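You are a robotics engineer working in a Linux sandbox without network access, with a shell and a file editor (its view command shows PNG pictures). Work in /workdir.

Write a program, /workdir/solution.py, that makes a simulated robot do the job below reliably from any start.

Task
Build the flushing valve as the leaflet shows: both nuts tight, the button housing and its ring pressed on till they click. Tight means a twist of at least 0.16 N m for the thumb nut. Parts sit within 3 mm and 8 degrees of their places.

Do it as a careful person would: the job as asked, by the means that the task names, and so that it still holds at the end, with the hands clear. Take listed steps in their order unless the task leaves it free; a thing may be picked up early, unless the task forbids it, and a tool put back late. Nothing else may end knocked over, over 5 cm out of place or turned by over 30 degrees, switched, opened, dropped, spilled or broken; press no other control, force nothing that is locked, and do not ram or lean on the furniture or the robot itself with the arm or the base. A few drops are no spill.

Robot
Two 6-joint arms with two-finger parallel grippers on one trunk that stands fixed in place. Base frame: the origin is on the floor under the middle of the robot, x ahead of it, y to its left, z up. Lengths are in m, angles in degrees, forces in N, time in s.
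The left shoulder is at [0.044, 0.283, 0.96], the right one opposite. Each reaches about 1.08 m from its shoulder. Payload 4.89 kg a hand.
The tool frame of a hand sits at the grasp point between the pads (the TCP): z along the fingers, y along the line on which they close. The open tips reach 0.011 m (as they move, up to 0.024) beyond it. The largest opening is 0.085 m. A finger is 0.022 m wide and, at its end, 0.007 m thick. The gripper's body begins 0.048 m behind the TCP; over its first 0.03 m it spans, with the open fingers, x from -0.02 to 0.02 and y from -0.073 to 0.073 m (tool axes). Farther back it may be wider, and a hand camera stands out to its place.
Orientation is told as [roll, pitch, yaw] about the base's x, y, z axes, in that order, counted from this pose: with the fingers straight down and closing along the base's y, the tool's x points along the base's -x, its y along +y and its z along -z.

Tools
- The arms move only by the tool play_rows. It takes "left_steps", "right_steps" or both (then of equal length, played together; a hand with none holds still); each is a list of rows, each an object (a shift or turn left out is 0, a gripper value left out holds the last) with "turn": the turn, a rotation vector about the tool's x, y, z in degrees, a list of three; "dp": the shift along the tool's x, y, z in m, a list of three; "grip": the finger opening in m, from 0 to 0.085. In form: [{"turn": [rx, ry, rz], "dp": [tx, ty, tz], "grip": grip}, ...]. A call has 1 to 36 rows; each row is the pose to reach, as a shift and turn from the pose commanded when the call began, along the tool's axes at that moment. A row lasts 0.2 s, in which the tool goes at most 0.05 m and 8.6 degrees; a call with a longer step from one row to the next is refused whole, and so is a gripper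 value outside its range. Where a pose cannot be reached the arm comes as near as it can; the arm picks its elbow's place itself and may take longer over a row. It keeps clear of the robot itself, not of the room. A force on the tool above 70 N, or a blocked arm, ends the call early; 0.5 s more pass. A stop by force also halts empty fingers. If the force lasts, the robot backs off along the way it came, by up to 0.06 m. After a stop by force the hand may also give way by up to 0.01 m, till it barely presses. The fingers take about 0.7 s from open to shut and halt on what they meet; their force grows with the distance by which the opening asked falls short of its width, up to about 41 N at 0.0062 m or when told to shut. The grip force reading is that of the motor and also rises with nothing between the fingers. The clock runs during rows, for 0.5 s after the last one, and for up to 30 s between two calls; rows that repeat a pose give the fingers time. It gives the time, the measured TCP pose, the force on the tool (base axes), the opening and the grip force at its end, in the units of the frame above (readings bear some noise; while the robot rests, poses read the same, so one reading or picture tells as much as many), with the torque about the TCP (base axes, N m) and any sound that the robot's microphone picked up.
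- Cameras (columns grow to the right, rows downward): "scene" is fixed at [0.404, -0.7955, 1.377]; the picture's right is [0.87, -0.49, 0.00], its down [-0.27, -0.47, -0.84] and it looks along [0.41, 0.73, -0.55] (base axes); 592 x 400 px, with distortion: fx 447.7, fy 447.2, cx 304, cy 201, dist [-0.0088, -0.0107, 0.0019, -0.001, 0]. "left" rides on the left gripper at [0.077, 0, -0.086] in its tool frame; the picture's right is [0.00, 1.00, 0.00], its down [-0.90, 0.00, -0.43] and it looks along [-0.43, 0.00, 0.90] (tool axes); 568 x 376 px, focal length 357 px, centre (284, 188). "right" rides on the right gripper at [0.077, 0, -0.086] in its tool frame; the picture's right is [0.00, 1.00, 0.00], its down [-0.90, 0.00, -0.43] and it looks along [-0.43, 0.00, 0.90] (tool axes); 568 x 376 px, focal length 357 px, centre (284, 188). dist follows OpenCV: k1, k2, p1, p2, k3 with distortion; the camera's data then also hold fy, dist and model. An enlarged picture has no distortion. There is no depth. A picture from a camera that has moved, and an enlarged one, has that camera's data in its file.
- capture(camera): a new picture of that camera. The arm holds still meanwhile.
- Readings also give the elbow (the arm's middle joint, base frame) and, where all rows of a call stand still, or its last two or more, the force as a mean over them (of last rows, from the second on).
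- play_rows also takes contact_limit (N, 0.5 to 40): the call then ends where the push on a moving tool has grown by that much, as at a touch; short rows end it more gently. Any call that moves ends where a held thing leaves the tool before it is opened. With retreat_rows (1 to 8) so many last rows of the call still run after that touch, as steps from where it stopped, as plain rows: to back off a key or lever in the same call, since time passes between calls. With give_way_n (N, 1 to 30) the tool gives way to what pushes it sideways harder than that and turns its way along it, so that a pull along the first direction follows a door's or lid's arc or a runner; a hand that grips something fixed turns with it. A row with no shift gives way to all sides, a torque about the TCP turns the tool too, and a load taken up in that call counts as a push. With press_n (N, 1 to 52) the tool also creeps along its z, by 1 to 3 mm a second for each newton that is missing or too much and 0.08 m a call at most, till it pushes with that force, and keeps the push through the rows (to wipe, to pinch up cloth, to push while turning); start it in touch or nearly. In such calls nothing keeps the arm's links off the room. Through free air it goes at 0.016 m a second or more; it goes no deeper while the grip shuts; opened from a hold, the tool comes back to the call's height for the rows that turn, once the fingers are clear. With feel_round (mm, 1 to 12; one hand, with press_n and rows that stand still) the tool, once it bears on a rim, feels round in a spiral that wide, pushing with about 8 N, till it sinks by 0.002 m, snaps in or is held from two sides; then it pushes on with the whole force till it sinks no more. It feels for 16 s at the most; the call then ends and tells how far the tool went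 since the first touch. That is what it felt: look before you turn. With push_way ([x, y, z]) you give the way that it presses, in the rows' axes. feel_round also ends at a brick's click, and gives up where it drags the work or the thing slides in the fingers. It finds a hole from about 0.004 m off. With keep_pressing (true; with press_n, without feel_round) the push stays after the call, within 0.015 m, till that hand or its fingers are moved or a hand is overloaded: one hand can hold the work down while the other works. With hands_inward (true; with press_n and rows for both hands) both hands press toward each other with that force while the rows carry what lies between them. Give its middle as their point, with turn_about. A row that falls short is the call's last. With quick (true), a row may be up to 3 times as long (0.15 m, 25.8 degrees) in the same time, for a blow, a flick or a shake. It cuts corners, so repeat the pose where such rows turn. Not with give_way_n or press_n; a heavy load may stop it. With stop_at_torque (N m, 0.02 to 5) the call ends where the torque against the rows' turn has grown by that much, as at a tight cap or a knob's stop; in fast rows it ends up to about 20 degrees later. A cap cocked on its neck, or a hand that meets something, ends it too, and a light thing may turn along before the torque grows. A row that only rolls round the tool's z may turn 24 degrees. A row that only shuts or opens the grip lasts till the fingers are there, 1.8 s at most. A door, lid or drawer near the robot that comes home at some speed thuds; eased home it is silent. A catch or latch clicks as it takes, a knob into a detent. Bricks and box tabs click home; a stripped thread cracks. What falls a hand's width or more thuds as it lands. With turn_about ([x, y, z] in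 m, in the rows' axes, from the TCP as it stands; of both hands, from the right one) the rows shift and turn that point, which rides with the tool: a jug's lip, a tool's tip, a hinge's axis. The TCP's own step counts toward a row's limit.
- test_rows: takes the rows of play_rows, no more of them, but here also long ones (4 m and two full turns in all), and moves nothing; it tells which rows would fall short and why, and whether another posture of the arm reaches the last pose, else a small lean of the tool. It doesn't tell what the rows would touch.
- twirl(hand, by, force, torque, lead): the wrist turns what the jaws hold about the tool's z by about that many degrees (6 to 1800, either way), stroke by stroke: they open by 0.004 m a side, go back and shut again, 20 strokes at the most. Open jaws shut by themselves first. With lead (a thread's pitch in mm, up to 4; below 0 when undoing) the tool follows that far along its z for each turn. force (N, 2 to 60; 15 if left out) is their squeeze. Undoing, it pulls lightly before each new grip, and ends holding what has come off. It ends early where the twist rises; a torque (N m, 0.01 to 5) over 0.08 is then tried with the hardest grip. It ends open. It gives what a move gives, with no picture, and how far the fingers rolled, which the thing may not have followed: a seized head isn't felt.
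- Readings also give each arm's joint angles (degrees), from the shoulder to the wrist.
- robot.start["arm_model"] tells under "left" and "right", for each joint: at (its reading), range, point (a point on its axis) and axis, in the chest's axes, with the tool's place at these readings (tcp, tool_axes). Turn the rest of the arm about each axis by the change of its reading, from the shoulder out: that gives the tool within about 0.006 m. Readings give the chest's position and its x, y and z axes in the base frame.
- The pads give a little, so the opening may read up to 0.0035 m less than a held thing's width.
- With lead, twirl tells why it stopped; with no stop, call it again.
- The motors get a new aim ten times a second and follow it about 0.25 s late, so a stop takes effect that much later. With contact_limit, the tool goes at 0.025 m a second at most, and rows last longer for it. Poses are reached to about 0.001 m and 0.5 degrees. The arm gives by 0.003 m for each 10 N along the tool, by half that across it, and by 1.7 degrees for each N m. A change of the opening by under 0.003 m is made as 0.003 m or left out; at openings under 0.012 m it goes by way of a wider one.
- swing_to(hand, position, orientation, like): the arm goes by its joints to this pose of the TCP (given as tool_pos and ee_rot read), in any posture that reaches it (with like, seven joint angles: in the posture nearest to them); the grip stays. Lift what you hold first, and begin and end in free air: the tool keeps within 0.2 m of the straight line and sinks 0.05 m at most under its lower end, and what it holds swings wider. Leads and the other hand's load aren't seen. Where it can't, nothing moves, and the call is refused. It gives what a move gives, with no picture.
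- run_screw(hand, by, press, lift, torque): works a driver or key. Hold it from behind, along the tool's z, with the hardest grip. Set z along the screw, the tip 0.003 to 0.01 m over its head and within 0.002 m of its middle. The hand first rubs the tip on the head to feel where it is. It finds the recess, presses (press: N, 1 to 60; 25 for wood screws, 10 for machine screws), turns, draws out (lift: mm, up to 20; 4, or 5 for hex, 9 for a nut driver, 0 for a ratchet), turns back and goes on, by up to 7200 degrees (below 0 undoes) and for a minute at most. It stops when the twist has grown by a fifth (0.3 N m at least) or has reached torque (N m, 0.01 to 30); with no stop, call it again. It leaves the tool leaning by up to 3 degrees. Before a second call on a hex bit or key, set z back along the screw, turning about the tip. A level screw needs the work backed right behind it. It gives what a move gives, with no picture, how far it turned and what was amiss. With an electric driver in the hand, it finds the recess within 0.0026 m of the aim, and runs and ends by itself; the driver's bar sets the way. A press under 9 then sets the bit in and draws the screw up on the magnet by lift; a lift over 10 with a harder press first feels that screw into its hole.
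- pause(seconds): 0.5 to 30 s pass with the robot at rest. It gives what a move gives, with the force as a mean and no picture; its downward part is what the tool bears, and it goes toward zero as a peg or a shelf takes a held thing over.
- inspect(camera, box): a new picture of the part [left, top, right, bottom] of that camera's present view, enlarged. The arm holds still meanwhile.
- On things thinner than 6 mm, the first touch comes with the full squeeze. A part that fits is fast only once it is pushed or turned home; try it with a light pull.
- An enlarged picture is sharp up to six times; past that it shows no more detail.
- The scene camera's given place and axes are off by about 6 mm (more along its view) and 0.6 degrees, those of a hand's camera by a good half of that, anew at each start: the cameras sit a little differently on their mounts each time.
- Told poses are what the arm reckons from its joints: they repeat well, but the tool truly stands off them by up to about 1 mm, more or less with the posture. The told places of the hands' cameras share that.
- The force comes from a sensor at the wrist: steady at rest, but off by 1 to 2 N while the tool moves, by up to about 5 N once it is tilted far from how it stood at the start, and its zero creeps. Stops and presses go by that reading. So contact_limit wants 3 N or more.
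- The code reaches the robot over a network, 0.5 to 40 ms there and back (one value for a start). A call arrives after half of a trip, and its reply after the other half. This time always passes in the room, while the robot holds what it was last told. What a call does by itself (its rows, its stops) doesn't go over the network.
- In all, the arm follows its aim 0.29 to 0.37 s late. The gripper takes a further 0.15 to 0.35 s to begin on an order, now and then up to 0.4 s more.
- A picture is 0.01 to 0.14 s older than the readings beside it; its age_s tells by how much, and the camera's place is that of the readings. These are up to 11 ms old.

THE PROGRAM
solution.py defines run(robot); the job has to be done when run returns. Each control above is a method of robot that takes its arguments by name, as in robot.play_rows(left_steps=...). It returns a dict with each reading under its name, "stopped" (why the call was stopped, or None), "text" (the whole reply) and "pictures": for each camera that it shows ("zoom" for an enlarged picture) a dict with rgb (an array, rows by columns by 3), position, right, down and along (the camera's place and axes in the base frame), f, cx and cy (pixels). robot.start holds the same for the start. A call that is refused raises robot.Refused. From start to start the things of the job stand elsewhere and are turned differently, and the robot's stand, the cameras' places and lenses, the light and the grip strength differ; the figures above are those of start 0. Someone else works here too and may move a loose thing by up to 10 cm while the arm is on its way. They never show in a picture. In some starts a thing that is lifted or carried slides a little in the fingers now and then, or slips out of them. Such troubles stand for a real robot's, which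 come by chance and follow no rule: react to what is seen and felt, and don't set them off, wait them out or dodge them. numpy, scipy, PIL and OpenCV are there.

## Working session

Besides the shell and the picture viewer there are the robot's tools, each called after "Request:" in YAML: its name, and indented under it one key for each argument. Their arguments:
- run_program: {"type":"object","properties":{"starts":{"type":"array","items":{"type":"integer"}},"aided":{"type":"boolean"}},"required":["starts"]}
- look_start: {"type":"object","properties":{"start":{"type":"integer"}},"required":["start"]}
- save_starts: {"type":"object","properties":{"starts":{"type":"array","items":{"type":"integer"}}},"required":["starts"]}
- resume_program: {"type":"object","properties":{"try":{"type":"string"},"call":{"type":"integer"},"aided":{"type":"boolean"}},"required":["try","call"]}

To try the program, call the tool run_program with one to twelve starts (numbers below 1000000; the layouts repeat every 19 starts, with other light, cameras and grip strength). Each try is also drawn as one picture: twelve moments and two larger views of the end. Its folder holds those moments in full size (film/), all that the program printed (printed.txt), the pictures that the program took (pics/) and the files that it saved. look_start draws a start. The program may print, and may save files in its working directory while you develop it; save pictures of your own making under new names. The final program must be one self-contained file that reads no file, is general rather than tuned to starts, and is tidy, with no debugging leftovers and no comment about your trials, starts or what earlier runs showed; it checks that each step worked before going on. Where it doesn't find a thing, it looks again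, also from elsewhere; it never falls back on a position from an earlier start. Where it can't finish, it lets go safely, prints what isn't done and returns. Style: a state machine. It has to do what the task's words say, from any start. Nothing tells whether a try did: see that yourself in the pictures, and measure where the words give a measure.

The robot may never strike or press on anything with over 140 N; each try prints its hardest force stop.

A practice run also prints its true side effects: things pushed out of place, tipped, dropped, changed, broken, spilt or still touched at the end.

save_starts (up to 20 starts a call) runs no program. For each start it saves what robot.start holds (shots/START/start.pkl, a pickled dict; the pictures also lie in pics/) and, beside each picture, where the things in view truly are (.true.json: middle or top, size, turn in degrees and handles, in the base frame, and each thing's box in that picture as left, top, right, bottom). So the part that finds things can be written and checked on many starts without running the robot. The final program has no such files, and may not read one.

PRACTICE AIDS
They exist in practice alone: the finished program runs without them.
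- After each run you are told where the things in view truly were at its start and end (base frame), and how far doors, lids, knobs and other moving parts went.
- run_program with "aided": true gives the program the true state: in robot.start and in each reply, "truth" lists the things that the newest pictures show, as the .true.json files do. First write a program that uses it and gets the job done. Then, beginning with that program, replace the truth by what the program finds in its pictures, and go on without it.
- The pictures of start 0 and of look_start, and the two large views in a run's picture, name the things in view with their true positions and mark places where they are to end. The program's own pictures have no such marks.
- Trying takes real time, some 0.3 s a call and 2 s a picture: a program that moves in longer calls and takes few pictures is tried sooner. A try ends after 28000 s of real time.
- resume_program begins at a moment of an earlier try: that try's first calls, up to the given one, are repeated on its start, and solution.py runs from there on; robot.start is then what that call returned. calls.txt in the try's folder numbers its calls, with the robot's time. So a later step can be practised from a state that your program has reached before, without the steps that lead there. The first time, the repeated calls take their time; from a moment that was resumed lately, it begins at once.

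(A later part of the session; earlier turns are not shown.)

```bash
cd /workdir && for f in hooks.py truth.py t2.py resume.py sum.sh log.sh dry.sh run.sh build.sh ed.py show.py viz.py s2.py; do echo "=== $f"; cat dev/$f; done; ls runs shots | head -60
```

```text
=== hooks.py

import pickle as _pk, time as _time
_LOG=[]; _SHOTS=[]; _JOB=[None]
def say(*a):
    t=_JOB[0].link.readings.get('t',0) if _JOB[0] else 0
    _LOG.append(f'[{t:6.1f} #{_N[0]}] '+' '.join(str(x) for x in a)); open('log.txt','a').write(_LOG[-1]+'\n')
_N=[0]; STOP_AT_SURVEY=True
_call=Link.call
def _logged_call(self,control,**kw):
    _N[0]+=1
    r=_call(self,control,**kw)
    if control not in('capture','inspect'):
        side=kw.get('hand') or ('left' if 'left_steps' in kw else 'right' if 'right_steps' in kw else None)
        extra={k:v for k,v in kw.items() if 'steps' not in k and k not in('seconds',)}
        snd=[f'{k}={v}' for k,v in r.items() if 'sound' in k or 'heard' in k]
        if r.get('stopped') or snd or control=='twirl' or 'press_n' in kw:
            say('   ',control,extra,'stopped=',str(r.get('stopped')).split('): ')[-1][:70],snd,'F',r.get(f'{side}_contact_force'),'T',r.get(f'{side}_ft_torque'),'z',r.get(f'{side}_tool_pos'),'gap',r.get(f'{side}_finger_gap'))
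    return r
Link.call=_logged_call
_match=match
_QUIET=[]
def _name(shape): return next((k for k,v in {**SHAPES,**RODS}.items() if v.solids is shape.solids),'?')
def match(s,shape,guesses,window,spread,others=(),**kw):
    f=_match(s,shape,guesses,window,spread,others,**kw)
    d=(f.pose[:3,3]-guesses[0][:3,3])/MM; r=turn_vector(f.pose[:3,:3]@guesses[0][:3,:3].T)
    if _QUIET:
        if f.support<=_QUIET[0]: return f
        if _QUIET[0]>=0: _SHOTS.pop()
        _QUIET[0]=f.support
    n=len(_SHOTS)
    (say if not _QUIET else lambda m: _QUIET.__setitem__(slice(1,None),[m]))(f'    fit{n} {_name(shape)} sup {f.support:.2f} d {np.round(d,1)} r {np.round(r,1)} at {np.round(f.pose[:3,3]/MM,1)}')
    _SHOTS.append(dict(rgb=s.rgb,f=s.f,cx=s.centre[0]+.5,cy=s.centre[1]+.5,camera=s.camera,kind=_name(shape),pose=f.pose,guess=guesses[0],support=f.support,
        others=[(_name(o.shape),o.pose) for o in list(others)+s.blockers[1:]],tool=s.blockers[0].pose if s.blockers else None,gap=getattr(s,'gap',None),tag=f'{_name(shape)} {f.support:.2f}',
        window=window,spread=spread,guesses=guesses,kw=kw))
    return f
_mk=Arm._shot
def _mk2(self,picture,held):
    s=_mk(self,picture,held); s.gap=self.gap; return s
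Arm._shot=_mk2
_solve=solve_mount
def solve_mount(views,mount,target):
    m,f,miss=_solve(views,mount,target); d=inverse(CAMERA_MOUNT)@m
    say('    mount',len(views),np.round(d[:3,3]/MM,2),np.round(turn_vector(d[:3,:3]),2),'base',np.round(f[:3,3]/MM,1),np.round(f[:3,2],4),'miss',round(miss/MM,2))
    return m,f,miss
def _wrap(name):
    def w(self):
        h=self.hold
        say(name.upper(),(f'{h.part.kind} {h.arm.side}' if h and name not in('plan','survey') else ''))
        try:
            t0=_time.process_time(); r=getattr(super(Dev,self),name)()
            if name=='plan': say('    ->',r.name,self.hold and (self.hold.part.kind,self.hold.arm.side,round(angle_between(self.hold.in_hand[:3,2],-EZ))),None if self.set_down_at is None else np.round(self.set_down_at[:2,3],3),f'{_time.process_time()-t0:.1f}s'); _keep(self,r)
            if name=='check': say('    seated off',np.round((h.part.pose-self.seat)[:3,3]/MM,2))
            return r
        except Setback as e:
            say('  SETBACK',e)
            if name=='survey' and STOP_AT_SURVEY: self.setbacks[len(self.bench.fitted)]=99
            raise
    return w
def _quiet(fn,*a):
    _QUIET[:]=[-1]
    try: return fn(*a)
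    finally:
        if len(_QUIET)>1: say(_QUIET[1])
        _QUIET.clear()
class Dev(Job):
    def measure_in_hand(self):
        h=self.hold; a=h.in_hand; _quiet(super().measure_in_hand); b=h.in_hand
        say('    in hand change',np.round((b-a)[:3,3]/MM,2),np.round(turn_vector(b[:3,:3]@a[:3,:3].T),1),'bias',np.round(h.misjudged/MM,1))
    def check_grip(self):
        a=self.hold.arm; say(f'    grip {a.gap/MM:.1f} of {self.hold.grip.width} force',a._read('grasp_force')); return super().check_grip()
    def over_seat(self):
        o=super().over_seat(); say(f'    over seat {o/MM:.2f}  F',self.hold.arm.force); return o
for _s in State: setattr(Dev,_s.name.lower(),_wrap(_s.name.lower()))
def _keep(job,state):
    robot=job.link.robot; job.link.robot=None; rd=job.link.readings; job.link.readings={k:v for k,v in rd.items() if k!='pictures'}
    st={k:v for k,v in robot.start.items() if k!='truth'}
    try: _KEPT[_N[0]]=_dill((job,state,st))
    finally: job.link.robot=robot; job.link.readings=rd
_KEPT={}
def _dill(x):
    import io
    class P(_pk.Pickler):
        def persistent_id(s,o):
            if isinstance(o,type) and globals().get(o.__name__) is o and o.__module__==Job.__module__: return ('c',o.__name__)
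            if isinstance(o,State): return ('s',o.name)
            if isinstance(o,Shape): return next((('h',k) for k,v in SHAPES.items() if v is o),None)
            if isinstance(o,np.ndarray) and o.dtype==np.uint8 and o.ndim==3: return ('z',o.shape)
    b=io.BytesIO(); P(b).dump(x); return b.getvalue()
def _undill(b):
    import io
    class U(_pk.Unpickler):
        def persistent_load(s,i): return {'c':lambda n:globals()[n],'s':lambda n:State[n],'h':lambda n:SHAPES[n],'z':lambda n:np.zeros(n,np.uint8)}[i[0]](i[1])
    return U(io.BytesIO(b)).load()
def run(robot):
    _JOB[0]=job=Dev(robot)
    try: job.run()
    finally: _pk.dump(_SHOTS,open('shots.pkl','wb')); _pk.dump(_KEPT,open('kept.pkl','wb'))
=== truth.py

TRUE_KINDS={"flushing valve base":"base","valve seal":"seal","overflow pipe":"pipe","large float":"large float","small float":"small float","valve bridge":"bridge","large button":"large button","small button":"small button","thumb nut":"nut","button housing":"housing","button ring":"ring"}
def true_parts(things):
    out=[]
    for t in things:
        k=TRUE_KINDS.get(t['name'])
        if not k: continue
        R=turn(EZ,t['yaw'] if k in PERIODS else 0); c=np.array([t['centre'][0],t['centre'][1],t['foot_top_z'][0]])
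        if k=='small button': c=c-R@EX*0.0122
        if k=='large button': c=c+R@EX*0.0082
        out.append(Part(k,pose(c,R)))
    return out
class BoxTable:
    def __init__(s,parts):
        P=np.array([p.place for p in parts]); s.lo=P.min(0)[:2]-0.05; s.hi=P.max(0)[:2]+0.05; s.lo=np.minimum(s.lo,(0.64,-0.6)); s.hi=np.maximum(s.hi,(1.08,0.6))
        s.obstacles=np.array([(max(1.10,s.hi[0]+0.01),y,TABLE_Z+z) for y in np.arange(-0.25,0.25,0.01) for z in np.arange(0.01,0.3,0.02)])
    def spots(s,near,within,margin):
        g=np.array([(x,y,TABLE_Z) for x in np.arange(s.lo[0]+margin,s.hi[0]-margin,0.015) for y in np.arange(s.lo[1]+margin,s.hi[1]-margin,0.015)])
        d=norm(g-near); return list(g[np.argsort(d)][:int((d<within).sum())])
=== t2.py
import pickle,json,glob,sys,time
class FakeRobot:
    Refused=RuntimeError
    def __init__(s,k): s.start=pickle.load(open(f'/workdir/shots/{k}/start.pkl','rb'))
def layout(k):
    seen=[]
    for f in glob.glob(f'/workdir/shots/{k}/pics/*.true.json'):
        for t in json.load(open(f))['things']:
            if not any(t['name']==u['name'] and t['centre']==u['centre'] for u in seen): seen.append(t)
    return true_parts(seen)
def dry(k,parts=None):
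    j=Job(FakeRobot(k)); b=j.bench
    P=parts or layout(k); b.base=[p for p in P if p.kind=='base'][0]; b.loose=[p for p in P if p.kind!='base']; b.table=BoxTable(P)
    log=[f'n={len(P)}']; slow=0
    def lean(h): return int(round(angle_between(h.in_hand[:3,2],-EZ)))
    try:
        for _ in range(40):
            t0=time.time(); st=j.plan(); h=j.hold; slow=max(slow,time.time()-t0)
            if st is State.FINISH: break
            if st is State.CALIBRATE: h.arm.calibrated_from=h.arm.distance_to(b.base.place); log.append(f'cal {h.arm.side[0]}{h.arm.calibrated_from:.2f}')
            elif st is State.DRAW_BASE: log.append(f'drag {h.arm.side[0]}{lean(h)} {np.round((j.base_spot-b.base.place)[:2]*100)}'); b.move_valve(shifted(b.base.pose,j.base_spot-b.base.place))
            elif j.set_down_at is not None:
                p=h.part; log.append(f'{p.kind}:{h.arm.side[0]}{lean(h)} g{GRIPS[p.kind].index(h.grip)} {norm(j.set_down_at[:3,3]-p.place)*100:.0f}cm'); p.pose=j.set_down_at
            else: seat,_=b.way_in(h,j.step); b.loose.remove(h.part); h.part.pose=seat; b.fitted.append(h.part)
        else: log.append('LOOP')
    except Setback as e: log.append(f'SETBACK {j.step.kind} {e}')
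    print(k,'; '.join(log),f'{slow:.1f}s',flush=True)
if __name__=='__main__':
    for k in eval(sys.argv[1]): dry(k)
=== resume.py

def restore(robot,run,call):
    job,state,st=_undill(_pk.load(open(f'/workdir/runs/{run}/kept.pkl','rb'))[call])
    job.link.robot=robot; _JOB[0]=job; _N[0]=call
    for a in job.arms: a.wide=st['pictures'][a.side]
    robot.start={**st,**{k:v for k,v in robot.start.items() if k!='pictures'}}
    return job,state
def snap(arm,pts,tag,border=0.01):
    s=arm.zoom(pts,border); _SHOTS.append(dict(rgb=s.rgb,f=s.f,cx=s.centre[0]+.5,cy=s.centre[1]+.5,camera=s.camera,tool=arm.tool,gap=arm.gap,tag=tag)); return s
def run(robot):
    job,state=restore(robot,*FROM)
    try: body(job,state) if 'body' in globals() else job.run(state)
    finally: _pk.dump(_SHOTS,open('shots.pkl','wb')); _pk.dump(_KEPT,open('kept.pkl','wb'))
=== sum.sh
#!/bin/bash
# dev/sum.sh PREFIX : unusual events of all runs with that prefix
cd /workdir/runs; for r in $1*; do echo "== $r $(tail -1 $r/log.txt | cut -c1-14)"; python3 - $r <<'P'
import sys,re
st=''
for l in open(sys.argv[1]+'/log.txt'):
    l=re.sub(r'  +',' ',l.strip()); h,b=l.split('] ',1); n=h.split('#')[1]
    if re.match(r'[A-Z_]{3,}\b',b) and not b.startswith('SETBACK'): st=b; continue
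    out=None
    if b.startswith('SETBACK'): out=b[8:].split('; the comm')[0]
    elif 'left the tool' in b or 'thud' in b or 'crack' in b: out='LOST/THUD '+b[b.find(' z '):]
    elif b.startswith('in hand change'):
        v=[float(x) for x in re.findall(r'-?\d+\.\d*',b)]
        if max(map(abs,v[:3]))>1.8 or max(map(abs,v[3:6]))>2: out=b.split(' bias')[0]
    elif b.startswith('seated off'):
        v=[float(x) for x in re.findall(r'-?\d+\.\d*',b)]
        if max(map(abs,v))>1.3: out=b
    elif b.startswith('over seat'):
        v=float(b.split()[2]); k=' '.join(st.split()[1:-1])
        if v>{'seal':50,'large float':22,'nut':8.5,'ring':4,'housing':3}.get(k,1.5): out=b
    elif b.startswith('fit') and not st.startswith(('SURVEY',)):
        if float(re.search(r'sup (\S+)',b).group(1))<0.68: out=b.split(' d ')[0]
    elif 'press_n' in b and '20' not in b.split('}')[0]: out=b.split(' F ')[0]
    if out: print(f'  #{n} {st}: {out}'[:170])
P
done
=== log.sh
#!/bin/bash
# dev/log.sh RUN : the log without the survey's and calibration's fits
awk '/\] (SURVEY|CALIBRATE)/{q=1} /\] (PLAN|RECOVER|FINISH)/{q=0} !(q && /fit[0-9]/)' /workdir/runs/$1/log.txt | grep -v "\] PLAN" | sed 's/  */ /g; s/play_rows //; s/the force on the tool changed by as much as was asked[^[]*/TOUCH /' | cut -c1-${2:-170}
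=== dry.sh
#!/bin/bash
cd /workdir; cat src/*.py dev/truth.py dev/t2.py > /tmp/t2.py; (python3 /tmp/t2.py 'range(0,19,2)' > /tmp/o1 2>&1 & python3 /tmp/t2.py 'range(1,19,2)' > /tmp/o2 2>&1; wait); sort -n /tmp/o1 /tmp/o2
=== run.sh
#!/bin/bash
# dev/run.sh script.py args : runs script with src + dev helpers
cd /workdir; f=$1; shift; (cat src/*.py dev/viz.py dev/truth.py dev/dims.py; sed '/^if __name__/,$d' dev/show.py; cat $f) > /tmp/_run_$$.py; python3 /tmp/_run_$$.py "$@"; rm /tmp/_run_$$.py
=== build.sh
#!/bin/bash
# usage: dev/build.sh [extra files...]  -> solution.py
cd /workdir; cat src/*.py "$@" > solution.py; python3 -c "compile(open('solution.py').read(),'s','exec')"
=== ed.py
def sub(f,a,b):
    f='/workdir/src/'+f; s=open(f).read(); assert s.count(a)==1,(f,a,s.count(a)); open(f,'w').write(s.replace(a,b))
def between(f,a,b,new):
    f='/workdir/src/'+f; s=open(f).read(); i=s.index(a); j=s.index(b,i); open(f,'w').write(s[:i]+new+s[j:])
=== show.py
import pickle,sys
sys.path.insert(0,'/workdir/dev')
from mont import mont
ALL={**SHAPES,**RODS}
def load(run): return pickle.load(open(f'/workdir/runs/{run}/shots.pkl','rb'))
def shot_of(e): return Shot(e,e['camera'],[Body(finger_shape(e['gap']),e['tool'])] if e.get('gap') is not None else [])
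def others_of(e): return [Body(ALL[k],p) for k,p in e['others'] if k in ALL]
if __name__=='__main__':
    S=load(sys.argv[1]); idx=[i for i in eval(sys.argv[2]) if i<len(S)]; cols=int(sys.argv[3]) if len(sys.argv)>3 else 3; sc=float(sys.argv[4]) if len(sys.argv)>4 else 1
    raw=len(sys.argv)>5
    ims=[S[i]['rgb'] if raw else overlay(shot_of(S[i]),[Body(ALL[S[i]['kind']],S[i]['pose'])],others_of(S[i])) for i in idx]
    mont(ims,cols,'/tmp/m.png',[f"{i} {S[i]['tag']}" for i in idx],sc)
=== viz.py
def overlay(shot, bodies, others=(), text=''):
    im=np.ascontiguousarray(shot.rgb.copy())
    for b in bodies:
        pts,pix,nor=shot.visible_edges(b,[o for o in list(others)+list(bodies) if o is not b])
        if not len(pts): continue
        sc=shot.scale(pts); off,st=shot.edges_near(pix,nor,max(2.0,0.3*MM*np.median(sc)))
        ok=(st>EDGE_STRENGTH)&(np.abs(off)<np.maximum(1,0.3*MM*sc))
        for p,o in zip(pix,ok): cv2.circle(im,tuple(int(x) for x in np.rint(p*8)),8,(0,255,255) if o else (255,0,255),-1,cv2.LINE_AA,3)
    if text: cv2.putText(im,text,(4,im.shape[0]-6),cv2.FONT_HERSHEY_SIMPLEX,0.5,(0,0,0),3); cv2.putText(im,text,(4,im.shape[0]-6),cv2.FONT_HERSHEY_SIMPLEX,0.5,(255,255,255),1)
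    return im
=== s2.py
def survey_sets():
    out={}
    for k in (13,15):
        S=pickle.load(open(f'/workdir/runs/008_start{k}/survey.pkl','rb')); out[k]=(S,None)
    for k in (0,3,4,9,12,17):
        D=pickle.load(open(f'/workdir/runs/013_start{k}/survey2.pkl','rb')); out[k]=(D['survey'],D['truth'])
    return out
def wide_shot(e): return Shot(e,e['tool']@CAMERA_MOUNT,[Body(finger_shape(e['gap']),e['tool'])])
import time,json,glob
def layout(k):
    seen=[]
    for f in glob.glob(f'/workdir/shots/{k}/pics/*.true.json'):
        for t in json.load(open(f))['things']:
            if not any(t['name']==u['name'] and t['centre']==u['centre'] for u in seen): seen.append(t)
    return true_parts(seen)
PAL=np.array([(0,0,0),(120,90,50),(220,220,220),(255,0,0),(0,200,0),(0,0,255),(255,255,0)],np.uint8)
ims=[]
for k,(S,T) in survey_sets().items():
    P=layout(k); t0=time.time(); V=[View(wide_shot(e)) for e in S]; best={}; false={}
    ims.append(PAL[V[2].colours])
    for v in V:
        for patch in v.patches():
            for mark,w in v.suspects(patch,SHAPES):
                kind=w.kind; w=w.pose
                hit=[p for p in P if p.kind==kind and norm(p.place-w[:3,3])<0.02]
                if hit:
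                    dy=wrapped(heading(w[:3,0])-heading(hit[0].pose[:3,0]),PERIODS.get(kind,1e-3))
                    best.setdefault(id(hit[0]),[]).append((round(mark,2),round(norm(hit[0].place-w[:3,3])/MM),round(dy)))
                else:
                    near=min(P,key=lambda p:norm(p.place-w[:3,3])); nk=near.kind if norm(near.place-w[:3,3])<0.07 else '-'
                    false[kind[:7],nk[:7]]=max(false.get((kind[:7],nk[:7]),0),round(mark,2))
    print(k,f'{time.time()-t0:.1f}s',' '.join(f"{p.kind[0]+p.kind.split()[-1][:3]}:{len(best.get(id(p),[]))}x{'%.2f/%d/%d'%max(best.get(id(p),[(0,0,0)]))}" for p in P))
    print('    false',' '.join(f'{a}@{b}={m:.2f}' for (a,b),m in false.items() if m>0.5 and b=='-'))
    tb=Table(V,P); im=np.repeat(np.clip(tb.room*2000,0,200).astype(np.uint8)[...,None],3,2); im[tb.room>0]+=50
    ij=np.rint((tb.obstacles[:,:2]-Table.GRID[0,0,:2])/Table.CELL).astype(int); im[ij[:,0],ij[:,1]]=(255,0,0)
    ims.append(cv2.resize(im,None,fx=1.67,fy=1.67,interpolation=cv2.INTER_NEAREST))
mont(ims,4,'/tmp/m.png',None,0.75)
runs:
002_start0
003_start0
004_start6
005_start6
006_start6
007_start6
008_start13
008_start15
009_start4
010_start4
011_start4
012_start12
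013_start0
013_start12
013_start17
013_start3
013_start4
013_start9
014_start12
014_start4
015_start12
016_start12
017_start1
017_start4
017_start5
017_start9
018_start4
019_start4
020_start0
020_start1
020_start2
020_start3
020_start5
020_start6
020_start7
020_start8

shots:
0
1
10
11
12
13
14
15
16
17
18
2
3
4
5
6
7
8
9
```

```bash
cd /workdir && dev/log.sh 020_start3 150 | head -230
```

```text
[ 0.0 #0] SURVEY 
[ 51.5 #43] -> CALIBRATE ('large float', 'left', 0) [0.78 0.08] 0.3s
[ 51.5 #43] CALIBRATE large float left
[ 101.1 #72] mount 9 [ 3.94 -1.24 -6.54] [ 0.33 -0.04 -0.13] base [ 822.1 -119.1 742.4] [-0.0019 0.001 1. ] miss 0.32
[ 101.1 #72] -> PICK ('large float', 'left', 0) [0.78 0.08] 0.1s
[ 101.1 #72] PICK large float left
[ 106.6 #75] fit33 large float sup 0.81 d [-4.4 0.8 1.7] r [0.1 0. 0. ] at [855.6 131.8 741.7]
[ 109.0 #78] fit34 large float sup 0.92 d [ 0.1 -0.2 -0.3] r [0.1 0.1 0. ] at [855.4 131.7 742.1]
[ 113.6 #82] grip 54.0 of 54 force 44.4
[ 114.8 #83] grip 54.0 of 54 force 44.7
[ 114.8 #83] SET_DOWN large float left
[ 120.4 #85] grip 54.0 of 54 force 44.4
[ 120.4 #86] fit35 large float sup 0.95 d [ 0.1 -0.6 -0.1] r [-0.2 -0. -0. ] at [780.7 79.4 782.1]
[ 120.4 #86] in hand change [-0.24 -0.53 0.11] [ 0.2 -0.1 0. ] bias [-0.2 -0. 0.3]
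[ 124.6 #87] {'contact_limit': 4} stopped= TOUCH [] F [0.1, -0.3, 0.6] T [0.04, -0.01, 0.0] z [0.7797, 0.0806, 0.7811] gap 0.054
[ 128.4 #91] fit36 large float sup 0.87 d [ 0.1 -0.1 -0.6] r [0.1 0.1 0. ] at [780.1 80.3 741.8]
[ 128.4 #91] -> PICK ('pipe', 'left', 30) [0.75 0.005] 0.6s
[ 128.4 #91] PICK pipe left
[ 137.6 #96] fit37 pipe sup 0.93 d [-4.8 2.2 1.8] r [-0.3 -0.1 0. ] at [949.8 47.6 741.8]
[ 140.5 #99] fit38 pipe sup 0.93 d [ 0. 0.6 -0.7] r [-0.2 -0. -0. ] at [949.8 48.2 741.7]
[ 144.5 #103] grip 29.6 of 30 force 44.7
[ 145.7 #104] grip 29.6 of 30 force 44.6
[ 145.7 #104] SET_DOWN pipe left
[ 152.7 #107] grip 29.6 of 30 force 44.7
[ 152.7 #108] fit39 pipe sup 0.93 d [ 0.3 0.3 -0. ] r [-0.2 0.1 -0.1] at [749.8 5. 782. ]
[ 152.7 #108] in hand change [-0.11 -0.39 -0.02] [-0.2 0.1 -0. ] bias [-0.4 -0. 0.6]
[ 156.7 #109] {'contact_limit': 4} stopped= TOUCH [] F [1.4, 0.1, 0.2] T [0.0, 0.17, -0.09] z [0.7462, 0.0112, 0.8522] gap 0.0296
[ 160.3 #113] fit40 pipe sup 0.94 d [-0.4 0.3 -0.5] r [-0.4 -0.1 -0. ] at [750. 5.4 741.6]
[ 160.3 #113] -> CALIBRATE ('housing', 'right', 15) [ 0.885 -0.25 ] 0.8s
[ 160.3 #113] CALIBRATE housing right
[ 212.4 #143] mount 9 [ 1.56 0.21 -0.78] [ 0.29 -0.16 -0.33] base [ 821.5 -118.8 740.6] [2.e-04 0.e+00 1.e+00] miss 0.36
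[ 212.4 #143] -> PICK ('housing', 'right', 15) [ 0.885 -0.25 ] 0.8s
[ 212.4 #143] PICK housing right
[ 224.3 #147] fit50 housing sup 0.15 d [ -0.7 -27.6 0.8] r [-0. 0. 0.] at [ 969.8 -116.5 740.8]
[ 224.3 #147] SETBACK the housing is not where it was
[ 224.3 #147] RECOVER housing right
[ 228.2 #149] SURVEY 
[ 281.1 #193] -> PICK ('bridge', 'right', 15) [ 0.705 -0.28 ] 0.8s
[ 281.1 #193] PICK bridge right
[ 289.4 #197] fit76 bridge sup 0.94 d [-0.6 -0.3 -2.4] r [ 0.1 -0. 0.1] at [ 971.6 -210.7 740.1]
[ 291.7 #200] fit77 bridge sup 0.91 d [-0.2 -0.6 -0.3] r [-0.1 0. -0.1] at [ 971.5 -211.2 740.3]
[ 296.2 #204] grip 48.0 of 48 force 44.9
[ 297.4 #205] grip 48.0 of 48 force 44.2
[ 297.4 #205] SET_DOWN bridge right
[ 304.7 #208] grip 48.0 of 48 force 45.0
[ 304.7 #209] fit78 bridge sup 0.94 d [ 0.1 -0.2 -0.4] r [-0.3 0.1 -0.2] at [ 704.9 -280.1 779.7]
[ 304.7 #209] in hand change [-0.25 0.15 0.38] [ 0. -0.3 0.2] bias [-0.2 -0. 0.3]
[ 308.6 #210] {'contact_limit': 4} stopped= TOUCH [] F [0.4, 0.6, 0.9] T [-0.11, 0.07, 0.02] z [0.7046, -0.2835, 0.7664] gap 0.048
[ 311.8 #214] fit79 bridge sup 0.96 d [ 0.2 0. -0.5] r [0. 0. 0.] at [ 705.4 -280.5 740.3]
[ 311.8 #214] -> PICK ('housing', 'left', 30) [0.675 0.02 ] 0.6s
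[ 311.8 #214] PICK housing left
[ 329.5 #221] fit80 housing sup 0.93 d [ 0.2 -0.2 -0.7] r [-0. 0. 0.] at [988.8 10.4 741.7]
[ 331.9 #224] fit81 housing sup 0.92 d [ 0. 0.2 -0.5] r [0. 0. 0.] at [988.9 10.5 741.9]
[ 336.3 #228] grip 48.8 of 49 force 43.9
[ 337.5 #229] grip 48.8 of 49 force 44.4
[ 337.5 #229] SET_DOWN housing left
[ 345.3 #232] grip 48.8 of 49 force 44.7
[ 345.3 #233] fit82 housing sup 0.95 d [-0.1 -0.3 -0.9] r [-0.1 -0.1 -0. ] at [674.2 20. 781.4]
[ 345.3 #233] in hand change [-0.35 0.3 0.81] [-0. 0.1 -0. ] bias [-0.3 -0. 0.4]
[ 349.4 #234] {'contact_limit': 4} stopped= TOUCH [] F [1.5, -0.3, 0.1] T [0.03, 0.18, -0.04] z [0.6709, 0.0239, 0.7883] gap 0.0488
[ 353.1 #238] fit83 housing sup 0.96 d [ 0.1 0.2 -0.7] r [-0. 0. 0.] at [675.9 19.6 741.2]
[ 353.1 #238] -> PICK ('small button', 'right', 15) [ 0.93 -0.325] 0.6s
[ 353.1 #238] PICK small button right
[ 369.9 #245] fit84 small button sup 0.99 d [ 2.5 -0.5 -0.6] r [-0.1 -0. -1. ] at [ 983.8 -390.2 740. ]
[ 372.3 #248] fit85 small button sup 0.99 d [-0.2 0.2 -0.2] r [-0.1 0. 0.1] at [ 983.8 -390.1 740.4]
[ 375.4 #251] grip 15.6 of 15.4 force 45.5
[ 376.6 #252] grip 15.6 of 15.4 force 44.9
[ 376.6 #252] SET_DOWN small button right
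[ 382.0 #254] grip 15.6 of 15.4 force 45.1
[ 382.0 #255] fit86 small button sup 0.99 d [-0.5 -0. -0.5] r [0.3 0.5 0.4] at [ 929. -325. 780.4]
[ 382.0 #255] in hand change [-0.54 0.34 0.41] [ 0. -0.6 -0.4] bias [-0.1 -0. 0.2]
[ 386.1 #256] {'contact_limit': 4} stopped= TOUCH [] F [-0.8, 0.4, 1.7] T [-0.03, -0.02, 0.0] z [0.9195, -0.3323, 0.7791] gap 0.0156
[ 389.8 #260] fit87 small button sup 0.97 d [ 0.2 -0.3 -0.1] r [-0.1 -0. -0.3] at [ 930.2 -325.3 740. ]
[ 389.8 #260] -> PICK ('seal', 'right', 0) None 0.9s
[ 389.8 #260] PICK seal right
[ 401.3 #265] fit88 seal sup 0.98 d [-0.2 0.1 -2.5] r [0.1 0.1 0. ] at [857.6 15.4 739.9]
[ 403.4 #268] fit89 seal sup 0.97 d [ 0.5 -0.5 -0.5] r [0.1 0.1 0. ] at [857.9 15.2 740.1]
[ 407.9 #272] grip 23.6 of 26 force 44.8
[ 409.1 #273] grip 23.6 of 26 force 44.2
[ 409.1 #273] AIM seal right
[ 413.9 #275] grip 23.6 of 26 force 44.6
[ 413.9 #276] fit90 seal sup 0.96 d [0. 0.1 0.2] r [-0. 0.2 -0. ] at [ 858.7 -133.3 917.9]
[ 413.9 #276] in hand change [-0.01 0.09 -0.21] [0.1 0.2 0. ] bias [-0.3 -0. 0.5]
[ 413.9 #277] fit91 base sup 0.89 d [0.5 0. 0.3] r [-0. 0. -0.] at [ 821.5 -119.1 741. ]
[ 413.9 #278] fit92 pin sup 0.98 d [-0.1 0. -0.1] r [0. 0. 0.] at [ 821.5 -119.1 740.6]
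[ 413.9 #278] INSERT seal right
[ 423.6 #284] {'contact_limit': 5} stopped= TOUCH [] F [0.0, -0.1, 0.3] T [0.01, 0.0, 0.01] z [0.8209, -0.1189, 0.8491] gap 0.024
[ 423.6 #284] grip 24.0 of 26 force 44.8
[ 423.6 #284] over seat 49.11 F [ 0. -0.1 0.3]
[ 423.6 #284] CHECK seal right
[ 429.0 #289] fit93 seal sup 1.00 d [-0.6 -0.1 -0.5] r [-0. 0.1 0. ] at [ 820.9 -119.1 770.2]
[ 429.0 #289] seated off [-0.69 0. 0. ]
[ 429.0 #289] -> PICK ('pipe', 'right', 0) None 0.1s
[ 429.0 #289] PICK pipe right
[ 433.6 #292] fit94 pipe sup 0.89 d [-0.6 0.5 -1.7] r [-0.1 0. -0. ] at [749.5 5.4 740.7]
[ 436.6 #295] fit95 pipe sup 0.89 d [ 0.3 0. -0.2] r [-0.2 0.1 -0. ] at [749.8 5.4 740.4]
[ 440.9 #299] grip 29.6 of 30 force 44.4
[ 442.1 #300] grip 29.6 of 30 force 45.1
[ 442.1 #300] AIM pipe right
[ 446.8 #302] grip 29.6 of 30 force 44.8
[ 446.8 #303] fit96 pipe sup 0.91 d [ 0. 0.3 -0. ] r [0.2 0.3 0. ] at [ 856. -122.3 918.7]
[ 446.8 #303] in hand change [-0.01 0.29 0.05] [-0.1 0.3 0. ] bias [-0.1 -0. 0.2]
[ 446.8 #304] fit97 base sup 0.84 d [-0.9 0.1 0.7] r [-0.1 0.1 0.2] at [ 820.7 -119.1 741.4]
[ 446.8 #305] fit98 pin sup 0.95 d [0.1 0.1 0. ] r [-0. -0. -0.] at [ 820.9 -119. 740.7]
[ 446.8 #305] INSERT pipe right
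[ 458.9 #311] grip 29.6 of 30 force 44.5
[ 458.9 #311] over seat 0.06 F [-0.4 0.5 5. ]
[ 458.9 #311] CHECK pipe right
[ 464.3 #316] fit99 pipe sup 0.90 d [-0.1 0.2 -0.7] r [-0. 0.3 0. ] at [ 820.9 -118.9 784. ]
[ 464.3 #316] seated off [-0.33 0.2 0. ]
[ 464.3 #316] -> PICK ('large float', 'right', 0) None 0.1s
[ 464.3 #316] PICK large float right
[ 468.5 #319] fit100 large float sup 0.85 d [-0.1 0.7 -2.3] r [-0.2 0. -0. ] at [779.7 80.8 740.1]
[ 470.9 #322] fit101 large float sup 0.89 d [ 0.2 0. -0.1] r [-0.2 0.2 -0. ] at [779.7 80.7 740.5]
[ 473.6 #324] grip 52.8 of 54 force 45.0
[ 474.8 #325] grip 52.8 of 54 force 44.7
[ 474.8 #325] AIM large float right
[ 480.1 #327] grip 52.8 of 54 force 45.1
[ 480.1 #328] fit102 large float sup 0.95 d [ 0.1 -0.1 -1.1] r [0. 0.2 0. ] at [ 857.3 -133.4 916. ]
[ 480.1 #328] in hand change [-0.16 -0.08 1.09] [ 0.1 0.2 -0. ] bias [-0.1 -0. 0.1]
[ 480.1 #329] fit103 base sup 0.78 d [0. 0.4 0.2] r [ 0.1 0.1 -0.1] at [ 820.8 -118.7 740.8]
[ 480.1 #330] fit104 pipe sup 0.91 d [ 0.3 -0.3 -0.2] r [-0. 0. -0.] at [ 820.9 -118.7 784.5]
[ 480.1 #330] INSERT large float right
[ 492.4 #337] grip 52.8 of 54 force 44.7
[ 492.4 #337] over seat 19.91 F [-0.3 -0.3 0.2]
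[ 492.4 #337] CHECK large float right
[ 498.0 #342] fit105 large float sup 0.92 d [ 0.7 0. -0.4] r [0.1 0.3 0. ] at [ 821.6 -118.7 796.2]
[ 498.0 #342] seated off [0.57 0.05 0. ]
[ 498.0 #342] -> PICK ('small float', 'right', 0) None 0.1s
[ 498.0 #342] PICK small float right
[ 502.8 #345] fit106 small float sup 0.89 d [-0.7 -0.3 -2.3] r [-0.1 0. 0. ] at [692.1 138.1 740.1]
[ 505.2 #348] fit107 small float sup 0.94 d [ 0.2 0. -0.3] r [-0.1 0.2 -0. ] at [692. 138.1 740.4]
[ 509.6 #352] grip 44.8 of 46 force 44.5
[ 510.8 #353] grip 44.8 of 46 force 44.6
[ 510.8 #353] AIM small float right
[ 517.4 #356] grip 44.8 of 46 force 44.2
[ 517.4 #357] fit108 small float sup 0.96 d [ 0.1 -0.1 -0.4] r [ 0.2 0.3 -0. ] at [ 853.8 -131.2 917.1]
[ 517.4 #357] in hand change [-0.1 -0.05 0.36] [-0.1 0.3 -0. ] bias [-0.2 -0. 0.3]
[ 517.4 #358] fit109 base sup 0.85 d [ 0.2 -0.1 0.3] r [0. 0.2 0.1] at [ 821. -118.8 741. ]
[ 517.4 #359] fit110 pipe sup 0.90 d [ 0.3 -0.2 -0.1] r [ 0. 0. -0.] at [ 821.2 -118.7 784.5]
[ 517.4 #359] INSERT small float right
[ 528.8 #366] grip 44.8 of 46 force 43.9
[ 528.8 #366] over seat 0.04 F [-1.5 0.1 4.4]
[ 528.8 #366] CHECK small float right
[ 534.2 #371] fit111 small float sup 0.93 d [-0.4 0.2 -0.2] r [ 0.1 0.1 -0. ] at [ 820.8 -118.5 830.4]
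[ 534.2 #371] seated off [-0.46 0.18 0. ]
[ 534.2 #371] -> PICK ('bridge', 'right', 0) None 0.0s
[ 534.2 #371] PICK bridge right
[ 540.4 #374] fit112 bridge sup 0.97 d [-0.5 0.6 -0.3] r [-0.3 0. 0. ] at [ 704.9 -279.8 740.3]
[ 542.6 #377] fit113 bridge sup 0.95 d [-0. 0.2 -0.3] r [ 0.1 -0. -0. ] at [ 704.9 -279.8 740.3]
[ 547.1 #381] grip 48.0 of 48 force 44.6
[ 548.3 #382] grip 48.0 of 48 force 45.2
[ 548.3 #382] AIM bridge right
[ 556.6 #385] grip 48.0 of 48 force 44.7
[ 556.6 #386] fit114 bridge sup 0.89 d [ 0.5 -0.1 -0.4] r [-0.3 -0.1 -0.1] at [ 760.6 -167.1 916.5]
[ 556.6 #386] in hand change [-0.32 0.39 0.37] [ 0.1 -0.4 0.1] bias [-0.2 -0. 0.3]
[ 556.6 #387] fit115 base sup 0.75 d [0.6 0.6 0. ] r [ 0.1 -0.1 0. ] at [ 821.7 -118.2 740.7]
[ 556.6 #387] INSERT bridge right
[ 565.3 #393] {'contact_limit': 5} stopped= TOUCH [] F [-0.2, 0.3, 0.3] T [-0.05, -0.04, 0.0] z [0.822, -0.1177, 0.8985] gap 0.048
[ 565.3 #393] grip 48.0 of 48 force 44.2
[ 565.3 #393] over seat -0.07 F [-0.2 0.3 0.3]
[ 565.3 #393] CHECK bridge right
[ 570.3 #398] fit116 bridge sup 0.95 d [ 0.2 0.3 -1.1] r [-0.1 -0. 0. ] at [ 822. -117.9 874.5]
[ 570.3 #398] seated off [0.05 0.77 0. ]
[ 570.3 #398] -> PICK ('nut', 'right', 0) None 0.1s
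[ 570.3 #398] PICK nut right
[ 575.3 #401] fit117 nut sup 0.98 d [ 1.1 0.2 -0.2] r [0. 0. 0.] at [ 652.9 -391.2 740.5]
[ 577.4 #404] fit118 nut sup 0.99 d [ 0.5 -0.2 -0.3] r [0. 0. 0.] at [ 653.3 -391.4 740.3]
[ 579.6 #406] grip 24.8 of 24.5 force 44.6
[ 580.8 #407] grip 24.8 of 24.5 force 45.2
[ 580.8 #407] AIM nut right
[ 589.0 #410] grip 24.8 of 24.5 force 44.8
[ 589.0 #411] fit119 nut sup 0.96 d [ 0. 0.1 -0.3] r [0.2 0.3 0. ] at [823.3 -90.5 916. ]
[ 589.0 #411] in hand change [0.04 0.1 0.3 ] [ 0. 0.3 -0. ] bias [-0.2 -0. 0.3]
[ 589.0 #412] fit120 base sup 0.84 d [-0.1 -0.6 0.7] r [-0.1 -0. -0.1] at [ 821.6 -118.8 741.4]
[ 589.0 #413] fit121 stud sup 0.98 d [0.1 0.2 0. ] r [0. 0. 0.] at [804. -77.4 740.7]
[ 589.0 #413] INSERT nut right
[ 596.0 #419] {'contact_limit': 5} stopped= TOUCH [] F [0.0, 0.6, 0.5] T [-0.1, -0.05, 0.03] z [0.8037, -0.0772, 0.9259] gap 0.0248
[ 596.0 #419] grip 24.8 of 24.5 force 44.8
[ 596.0 #419] over seat 7.10 F [0. 0.6 0.5]
[ 596.0 #419] TIGHTEN nut right
[ 660.1 #420] twirl {'hand': 'right', 'by': 1800, 'force': 15, 'torque': 0.22, 'lead': 1.25} stopped= None [] F [-0.6, 0.9, 0.4] T [-0.16, -0.09, 0.01
[ 721.9 #421] twirl {'hand': 'right', 'by': 1800, 'force': 15, 'torque': 0.22, 'lead': 1.25} stopped= None [] F [-0.3, 0.6, 0.4] T [-0.08, -0.03, 0.0]
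[ 757.8 #422] twirl {'hand': 'right', 'by': 1800, 'force': 15, 'torque': 0.22, 'lead': 1.25} stopped= the twist at the wrist rose to the torque asked 
[ 757.8 #422] CHECK nut right
[ 762.6 #427] fit122 nut sup 0.99 d [-0.8 0.5 -0.1] r [-0. 0. 0.] at [803.3 -76.9 885.6]
[ 762.6 #427] seated off [-0.83 0.5 0. ]
[ 762.6 #427] -> PICK ('nut', 'right', 0) None 0.1s
[ 762.6 #427] PICK nut right
[ 767.9 #430] fit123 nut sup 0.94 d [ 1.6 -0. -0.2] r [0. 0. 0.] at [ 786.7 -361.8 740.4]
[ 770.0 #433] fit124 nut sup 0.97 d [ 0.2 0.1 -0.1] r [0. 0. 0.] at [ 786.7 -361.7 740.5]
[ 773.7 #437] grip 24.4 of 24.5 force 44.6
[ 774.9 #438] grip 24.4 of 24.5 force 44.9
[ 774.9 #438] AIM nut right
[ 779.9 #440] grip 24.4 of 24.5 force 44.4
[ 779.9 #441] fit125 nut sup 0.97 d [ 0.4 0.5 -1.2] r [0.1 0.3 0. ] at [ 862.7 -170. 920.6]
[ 779.9 #441] in hand change [-0.2 0.59 1.21] [-0. 0.3 -0. ] bias [-0.1 -0. 0.1]
[ 779.9 #442] fit126 base sup 0.89 d [-1.4 0.6 0.4] r [ 0. 0.1 -0.2] at [ 820.3 -118.4 741. ]
[ 779.9 #443] fit127 stud sup 0.98 d [ 0.4 -0.2 0. ] r [0. 0. 0.] at [ 838.4 -160. 740.7]
[ 779.9 #443] INSERT nut right
[ 787.0 #449] {'contact_limit': 5} stopped= TOUCH [] F [-0.3, -0.3, 0.5] T [0.0, -0.11, 0.02] z [0.8392, -0.1605, 0.9257] gap 0.0244
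[ 787.0 #449] grip 24.4 of 24.5 force 44.9
[ 787.0 #449] over seat 7.08 F [-0.3 -0.3 0.5]
[ 787.0 #449] TIGHTEN nut right
[ 852.1 #450] twirl {'hand': 'right', 'by': 1800, 'force': 15, 'torque': 0.22, 'lead': 1.25} stopped= None [] F [-1.3, 0.1, 0.6] T [-0.03, -0.21, 0.01
[ 914.6 #451] twirl {'hand': 'right', 'by': 1800, 'force': 15, 'torque': 0.22, 'lead': 1.25} stopped= None [] F [-0.1, -0.2, -0.2] T [0.02, -0.03, 0.0
[ 950.2 #452] twirl {'hand': 'right', 'by': 1800, 'force': 15, 'torque': 0.22, 'lead': 1.25} stopped= the twist at the wrist rose to the torque asked 
[ 950.2 #452] CHECK nut right
[ 955.2 #457] fit128 nut sup 0.99 d [-0.2 -0.1 -0.1] r [-0. 0. 0.] at [ 838.1 -160.1 885.5]
[ 955.2 #457] seated off [-0.28 -0.12 0. ]
[ 955.2 #457] -> PICK ('housing', 'right', 0) None 0.1s
[ 955.2 #457] PICK housing right
[ 959.5 #460] fit129 housing sup 0.83 d [-0.8 -0.4 -2. ] r [-0.1 0.2 -0. ] at [675.2 19.2 740.4]
[ 961.9 #463] fit130 housing sup 0.89 d [ 0.4 0.4 -0.3] r [-0.2 0.3 -0. ] at [675.5 19.5 740.4]
[ 966.4 #467] grip 48.0 of 49 force 44.2
[ 967.6 #468] grip 48.0 of 49 force 44.0
[ 967.6 #468] AIM housing right
[ 972.8 #470] grip 48.0 of 49 force 44.9
[ 972.8 #471] fit131 housing sup 0.79 d [-0.3 0.3 0. ] r [0.1 0.7 0. ] at [ 854.4 -131.8 920.2]
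[ 972.8 #471] in hand change [ 0.37 0.14 -0.01] [ 0.2 0.7 -0. ] bias [-0.2 -0. 0.3]
[ 972.8 #472] fit132 base sup 0.78 d [-2.5 -1.3 0. ] r [0.1 0.1 3.2] at [ 817.8 -119.7 740.7]
[ 972.8 #473] fit133 pipe sup 0.94 d [ 0.3 -0.1 -0. ] r [0. 0. 0.] at [ 817.8 -119.6 784.6]
[ 972.8 #473] INSERT housing right
[ 980.8 #479] {'contact_limit': 5} stopped= TOUCH [] F [0.4, 0.9, 1.2] T [-0.03, -0.03, 0.01] z [0.8187, -0.1193, 0.9301] gap 0.048
[ 980.8 #479] grip 48.0 of 49 force 44.5
[ 980.8 #479] over seat 1.31 F [0.4 0.9 1.2]
[ 980.8 #479] PRESS housing right
[ 983.8 #480] {'press_n': 20} stopped= None [] F [-1.3, 1.3, 20.0] T [-0.02, 0.13, 0.01] z [0.8191, -0.1194, 0.9298] gap 0.048
[ 993.1 #486] {'press_n': 50} stopped= None ['heard=snap'] F [-5.9, -0.9, 49.7] T [0.07, 0.37, -0.02] z [0.8176, -0.1192, 0.9345] gap 0.0
[ 994.5 #487] CHECK housing right
```

```bash
cd /workdir && ls runs/020_start3; sed -n '478,492p' runs/020_start3/calls.txt | cut -c1-260; for r in runs/020_*; do awk '/\] CHECK/{c=1;next} /\] [A-Z]/{c=0} c && /fit[0-9]/' $r/log.txt; done | sed 's/  */ /g' | python3 -c "
import sys,re,collections,numpy as np
D=collections.defaultdict(list)
for l in sys.stdin:
    m=re.search(r'fit\d+ (.*) sup (\S+) d \[(.*?)\] r \[(.*?)\]',l); D[m[1]].append([float(m[2])]+[float(x) for x in (m[3]+' '+m[4]).split()])
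for k,v in D.items():
    v=np.array(v); print(k,len(v),'sup',v[:,0].min(),'dz',v[:,3].min(),v[:,3].max(),'lat',np.hypot(v[:,1],v[:,2]).max().round(1),'yaw',np.abs(v[:,6]).max())
"; grep -h "PRESS ring" -A8 runs/020_start1/log.txt | cut -c1-230
```

```text
calls.txt
film
film.png
kept.pkl
log.txt
pics
printed.txt
shots.pkl
solution.py
478 978.9 s play_rows
479 980.8 s play_rows
480 983.8 s play_rows
481 985.2 s play_rows
482 986.2 s play_rows
483 988.1 s play_rows
484 988.9 s play_rows
485 990.1 s play_rows
486 993.1 s play_rows
487 994.5 s play_rows
488 996.1 s play_rows
489 997.1 s play_rows
490 998.5 s play_rows
491 999.5 s pause
492 999.5 s inspect
seal 7 sup 0.26 dz -0.6 2.2 lat 4.3 yaw 0.0
pipe 5 sup 0.9 dz -0.7 -0.3 lat 0.4 yaw 0.0
large float 5 sup 0.91 dz -0.4 -0.2 lat 1.1 yaw 0.0
small float 5 sup 0.93 dz -0.2 0.1 lat 1.1 yaw 0.0
bridge 4 sup 0.91 dz -1.1 -0.5 lat 0.5 yaw 0.3
nut 8 sup 0.98 dz -0.1 0.4 lat 2.0 yaw 0.0
housing 4 sup 0.84 dz -0.6 0.0 lat 0.8 yaw 0.0
small button 4 sup 0.95 dz 0.3 0.4 lat 1.4 yaw 0.8
large button 4 sup 0.98 dz 0.2 1.0 lat 0.7 yaw 0.9
ring 2 sup 0.95 dz 0.1 0.1 lat 0.3 yaw 0.0
[1039.1 #535] PRESS ring right
[1042.2 #536]     play_rows {'press_n': 20} stopped= None [] F [-4.5, -1.5, 20.0] T [-0.06, -0.01, 0.01] z [0.8078, -0.1557, 0.9363] gap 0.056
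[1052.9 #544]     play_rows {'press_n': 50} stopped= None ['heard=snap'] F [-8.6, -2.6, 48.7] T [-0.04, 0.14, 0.01] z [0.8066, -0.1555, 0.9485] gap 0.0448
[1054.4 #545]     play_rows {} stopped= the held thing left the tool; the commanded pose is now the measured o [] F [-0.8, 0.4, -0.9] T [-0.06, -0.11, 0.0] z [0.8072, -0.1564, 0.9525] gap 0.0445
[1054.4 #545]   SETBACK the right arm was stopped: stopped in row 4 (right hand): the held thing left the tool; the commanded pose is now the measured one
[1054.4 #545] RECOVER ring right
[1057.7 #547] SURVEY 
[1079.3 #562]     fit139 base sup 0.69 d [ 21.6 -23.4  -0.2] r [-1.00e-01  2.00e-01  1.58e+02] at [ 806.6 -158.4  739.8]
[1144.4 #610]   SETBACK not found on the table: ring
```

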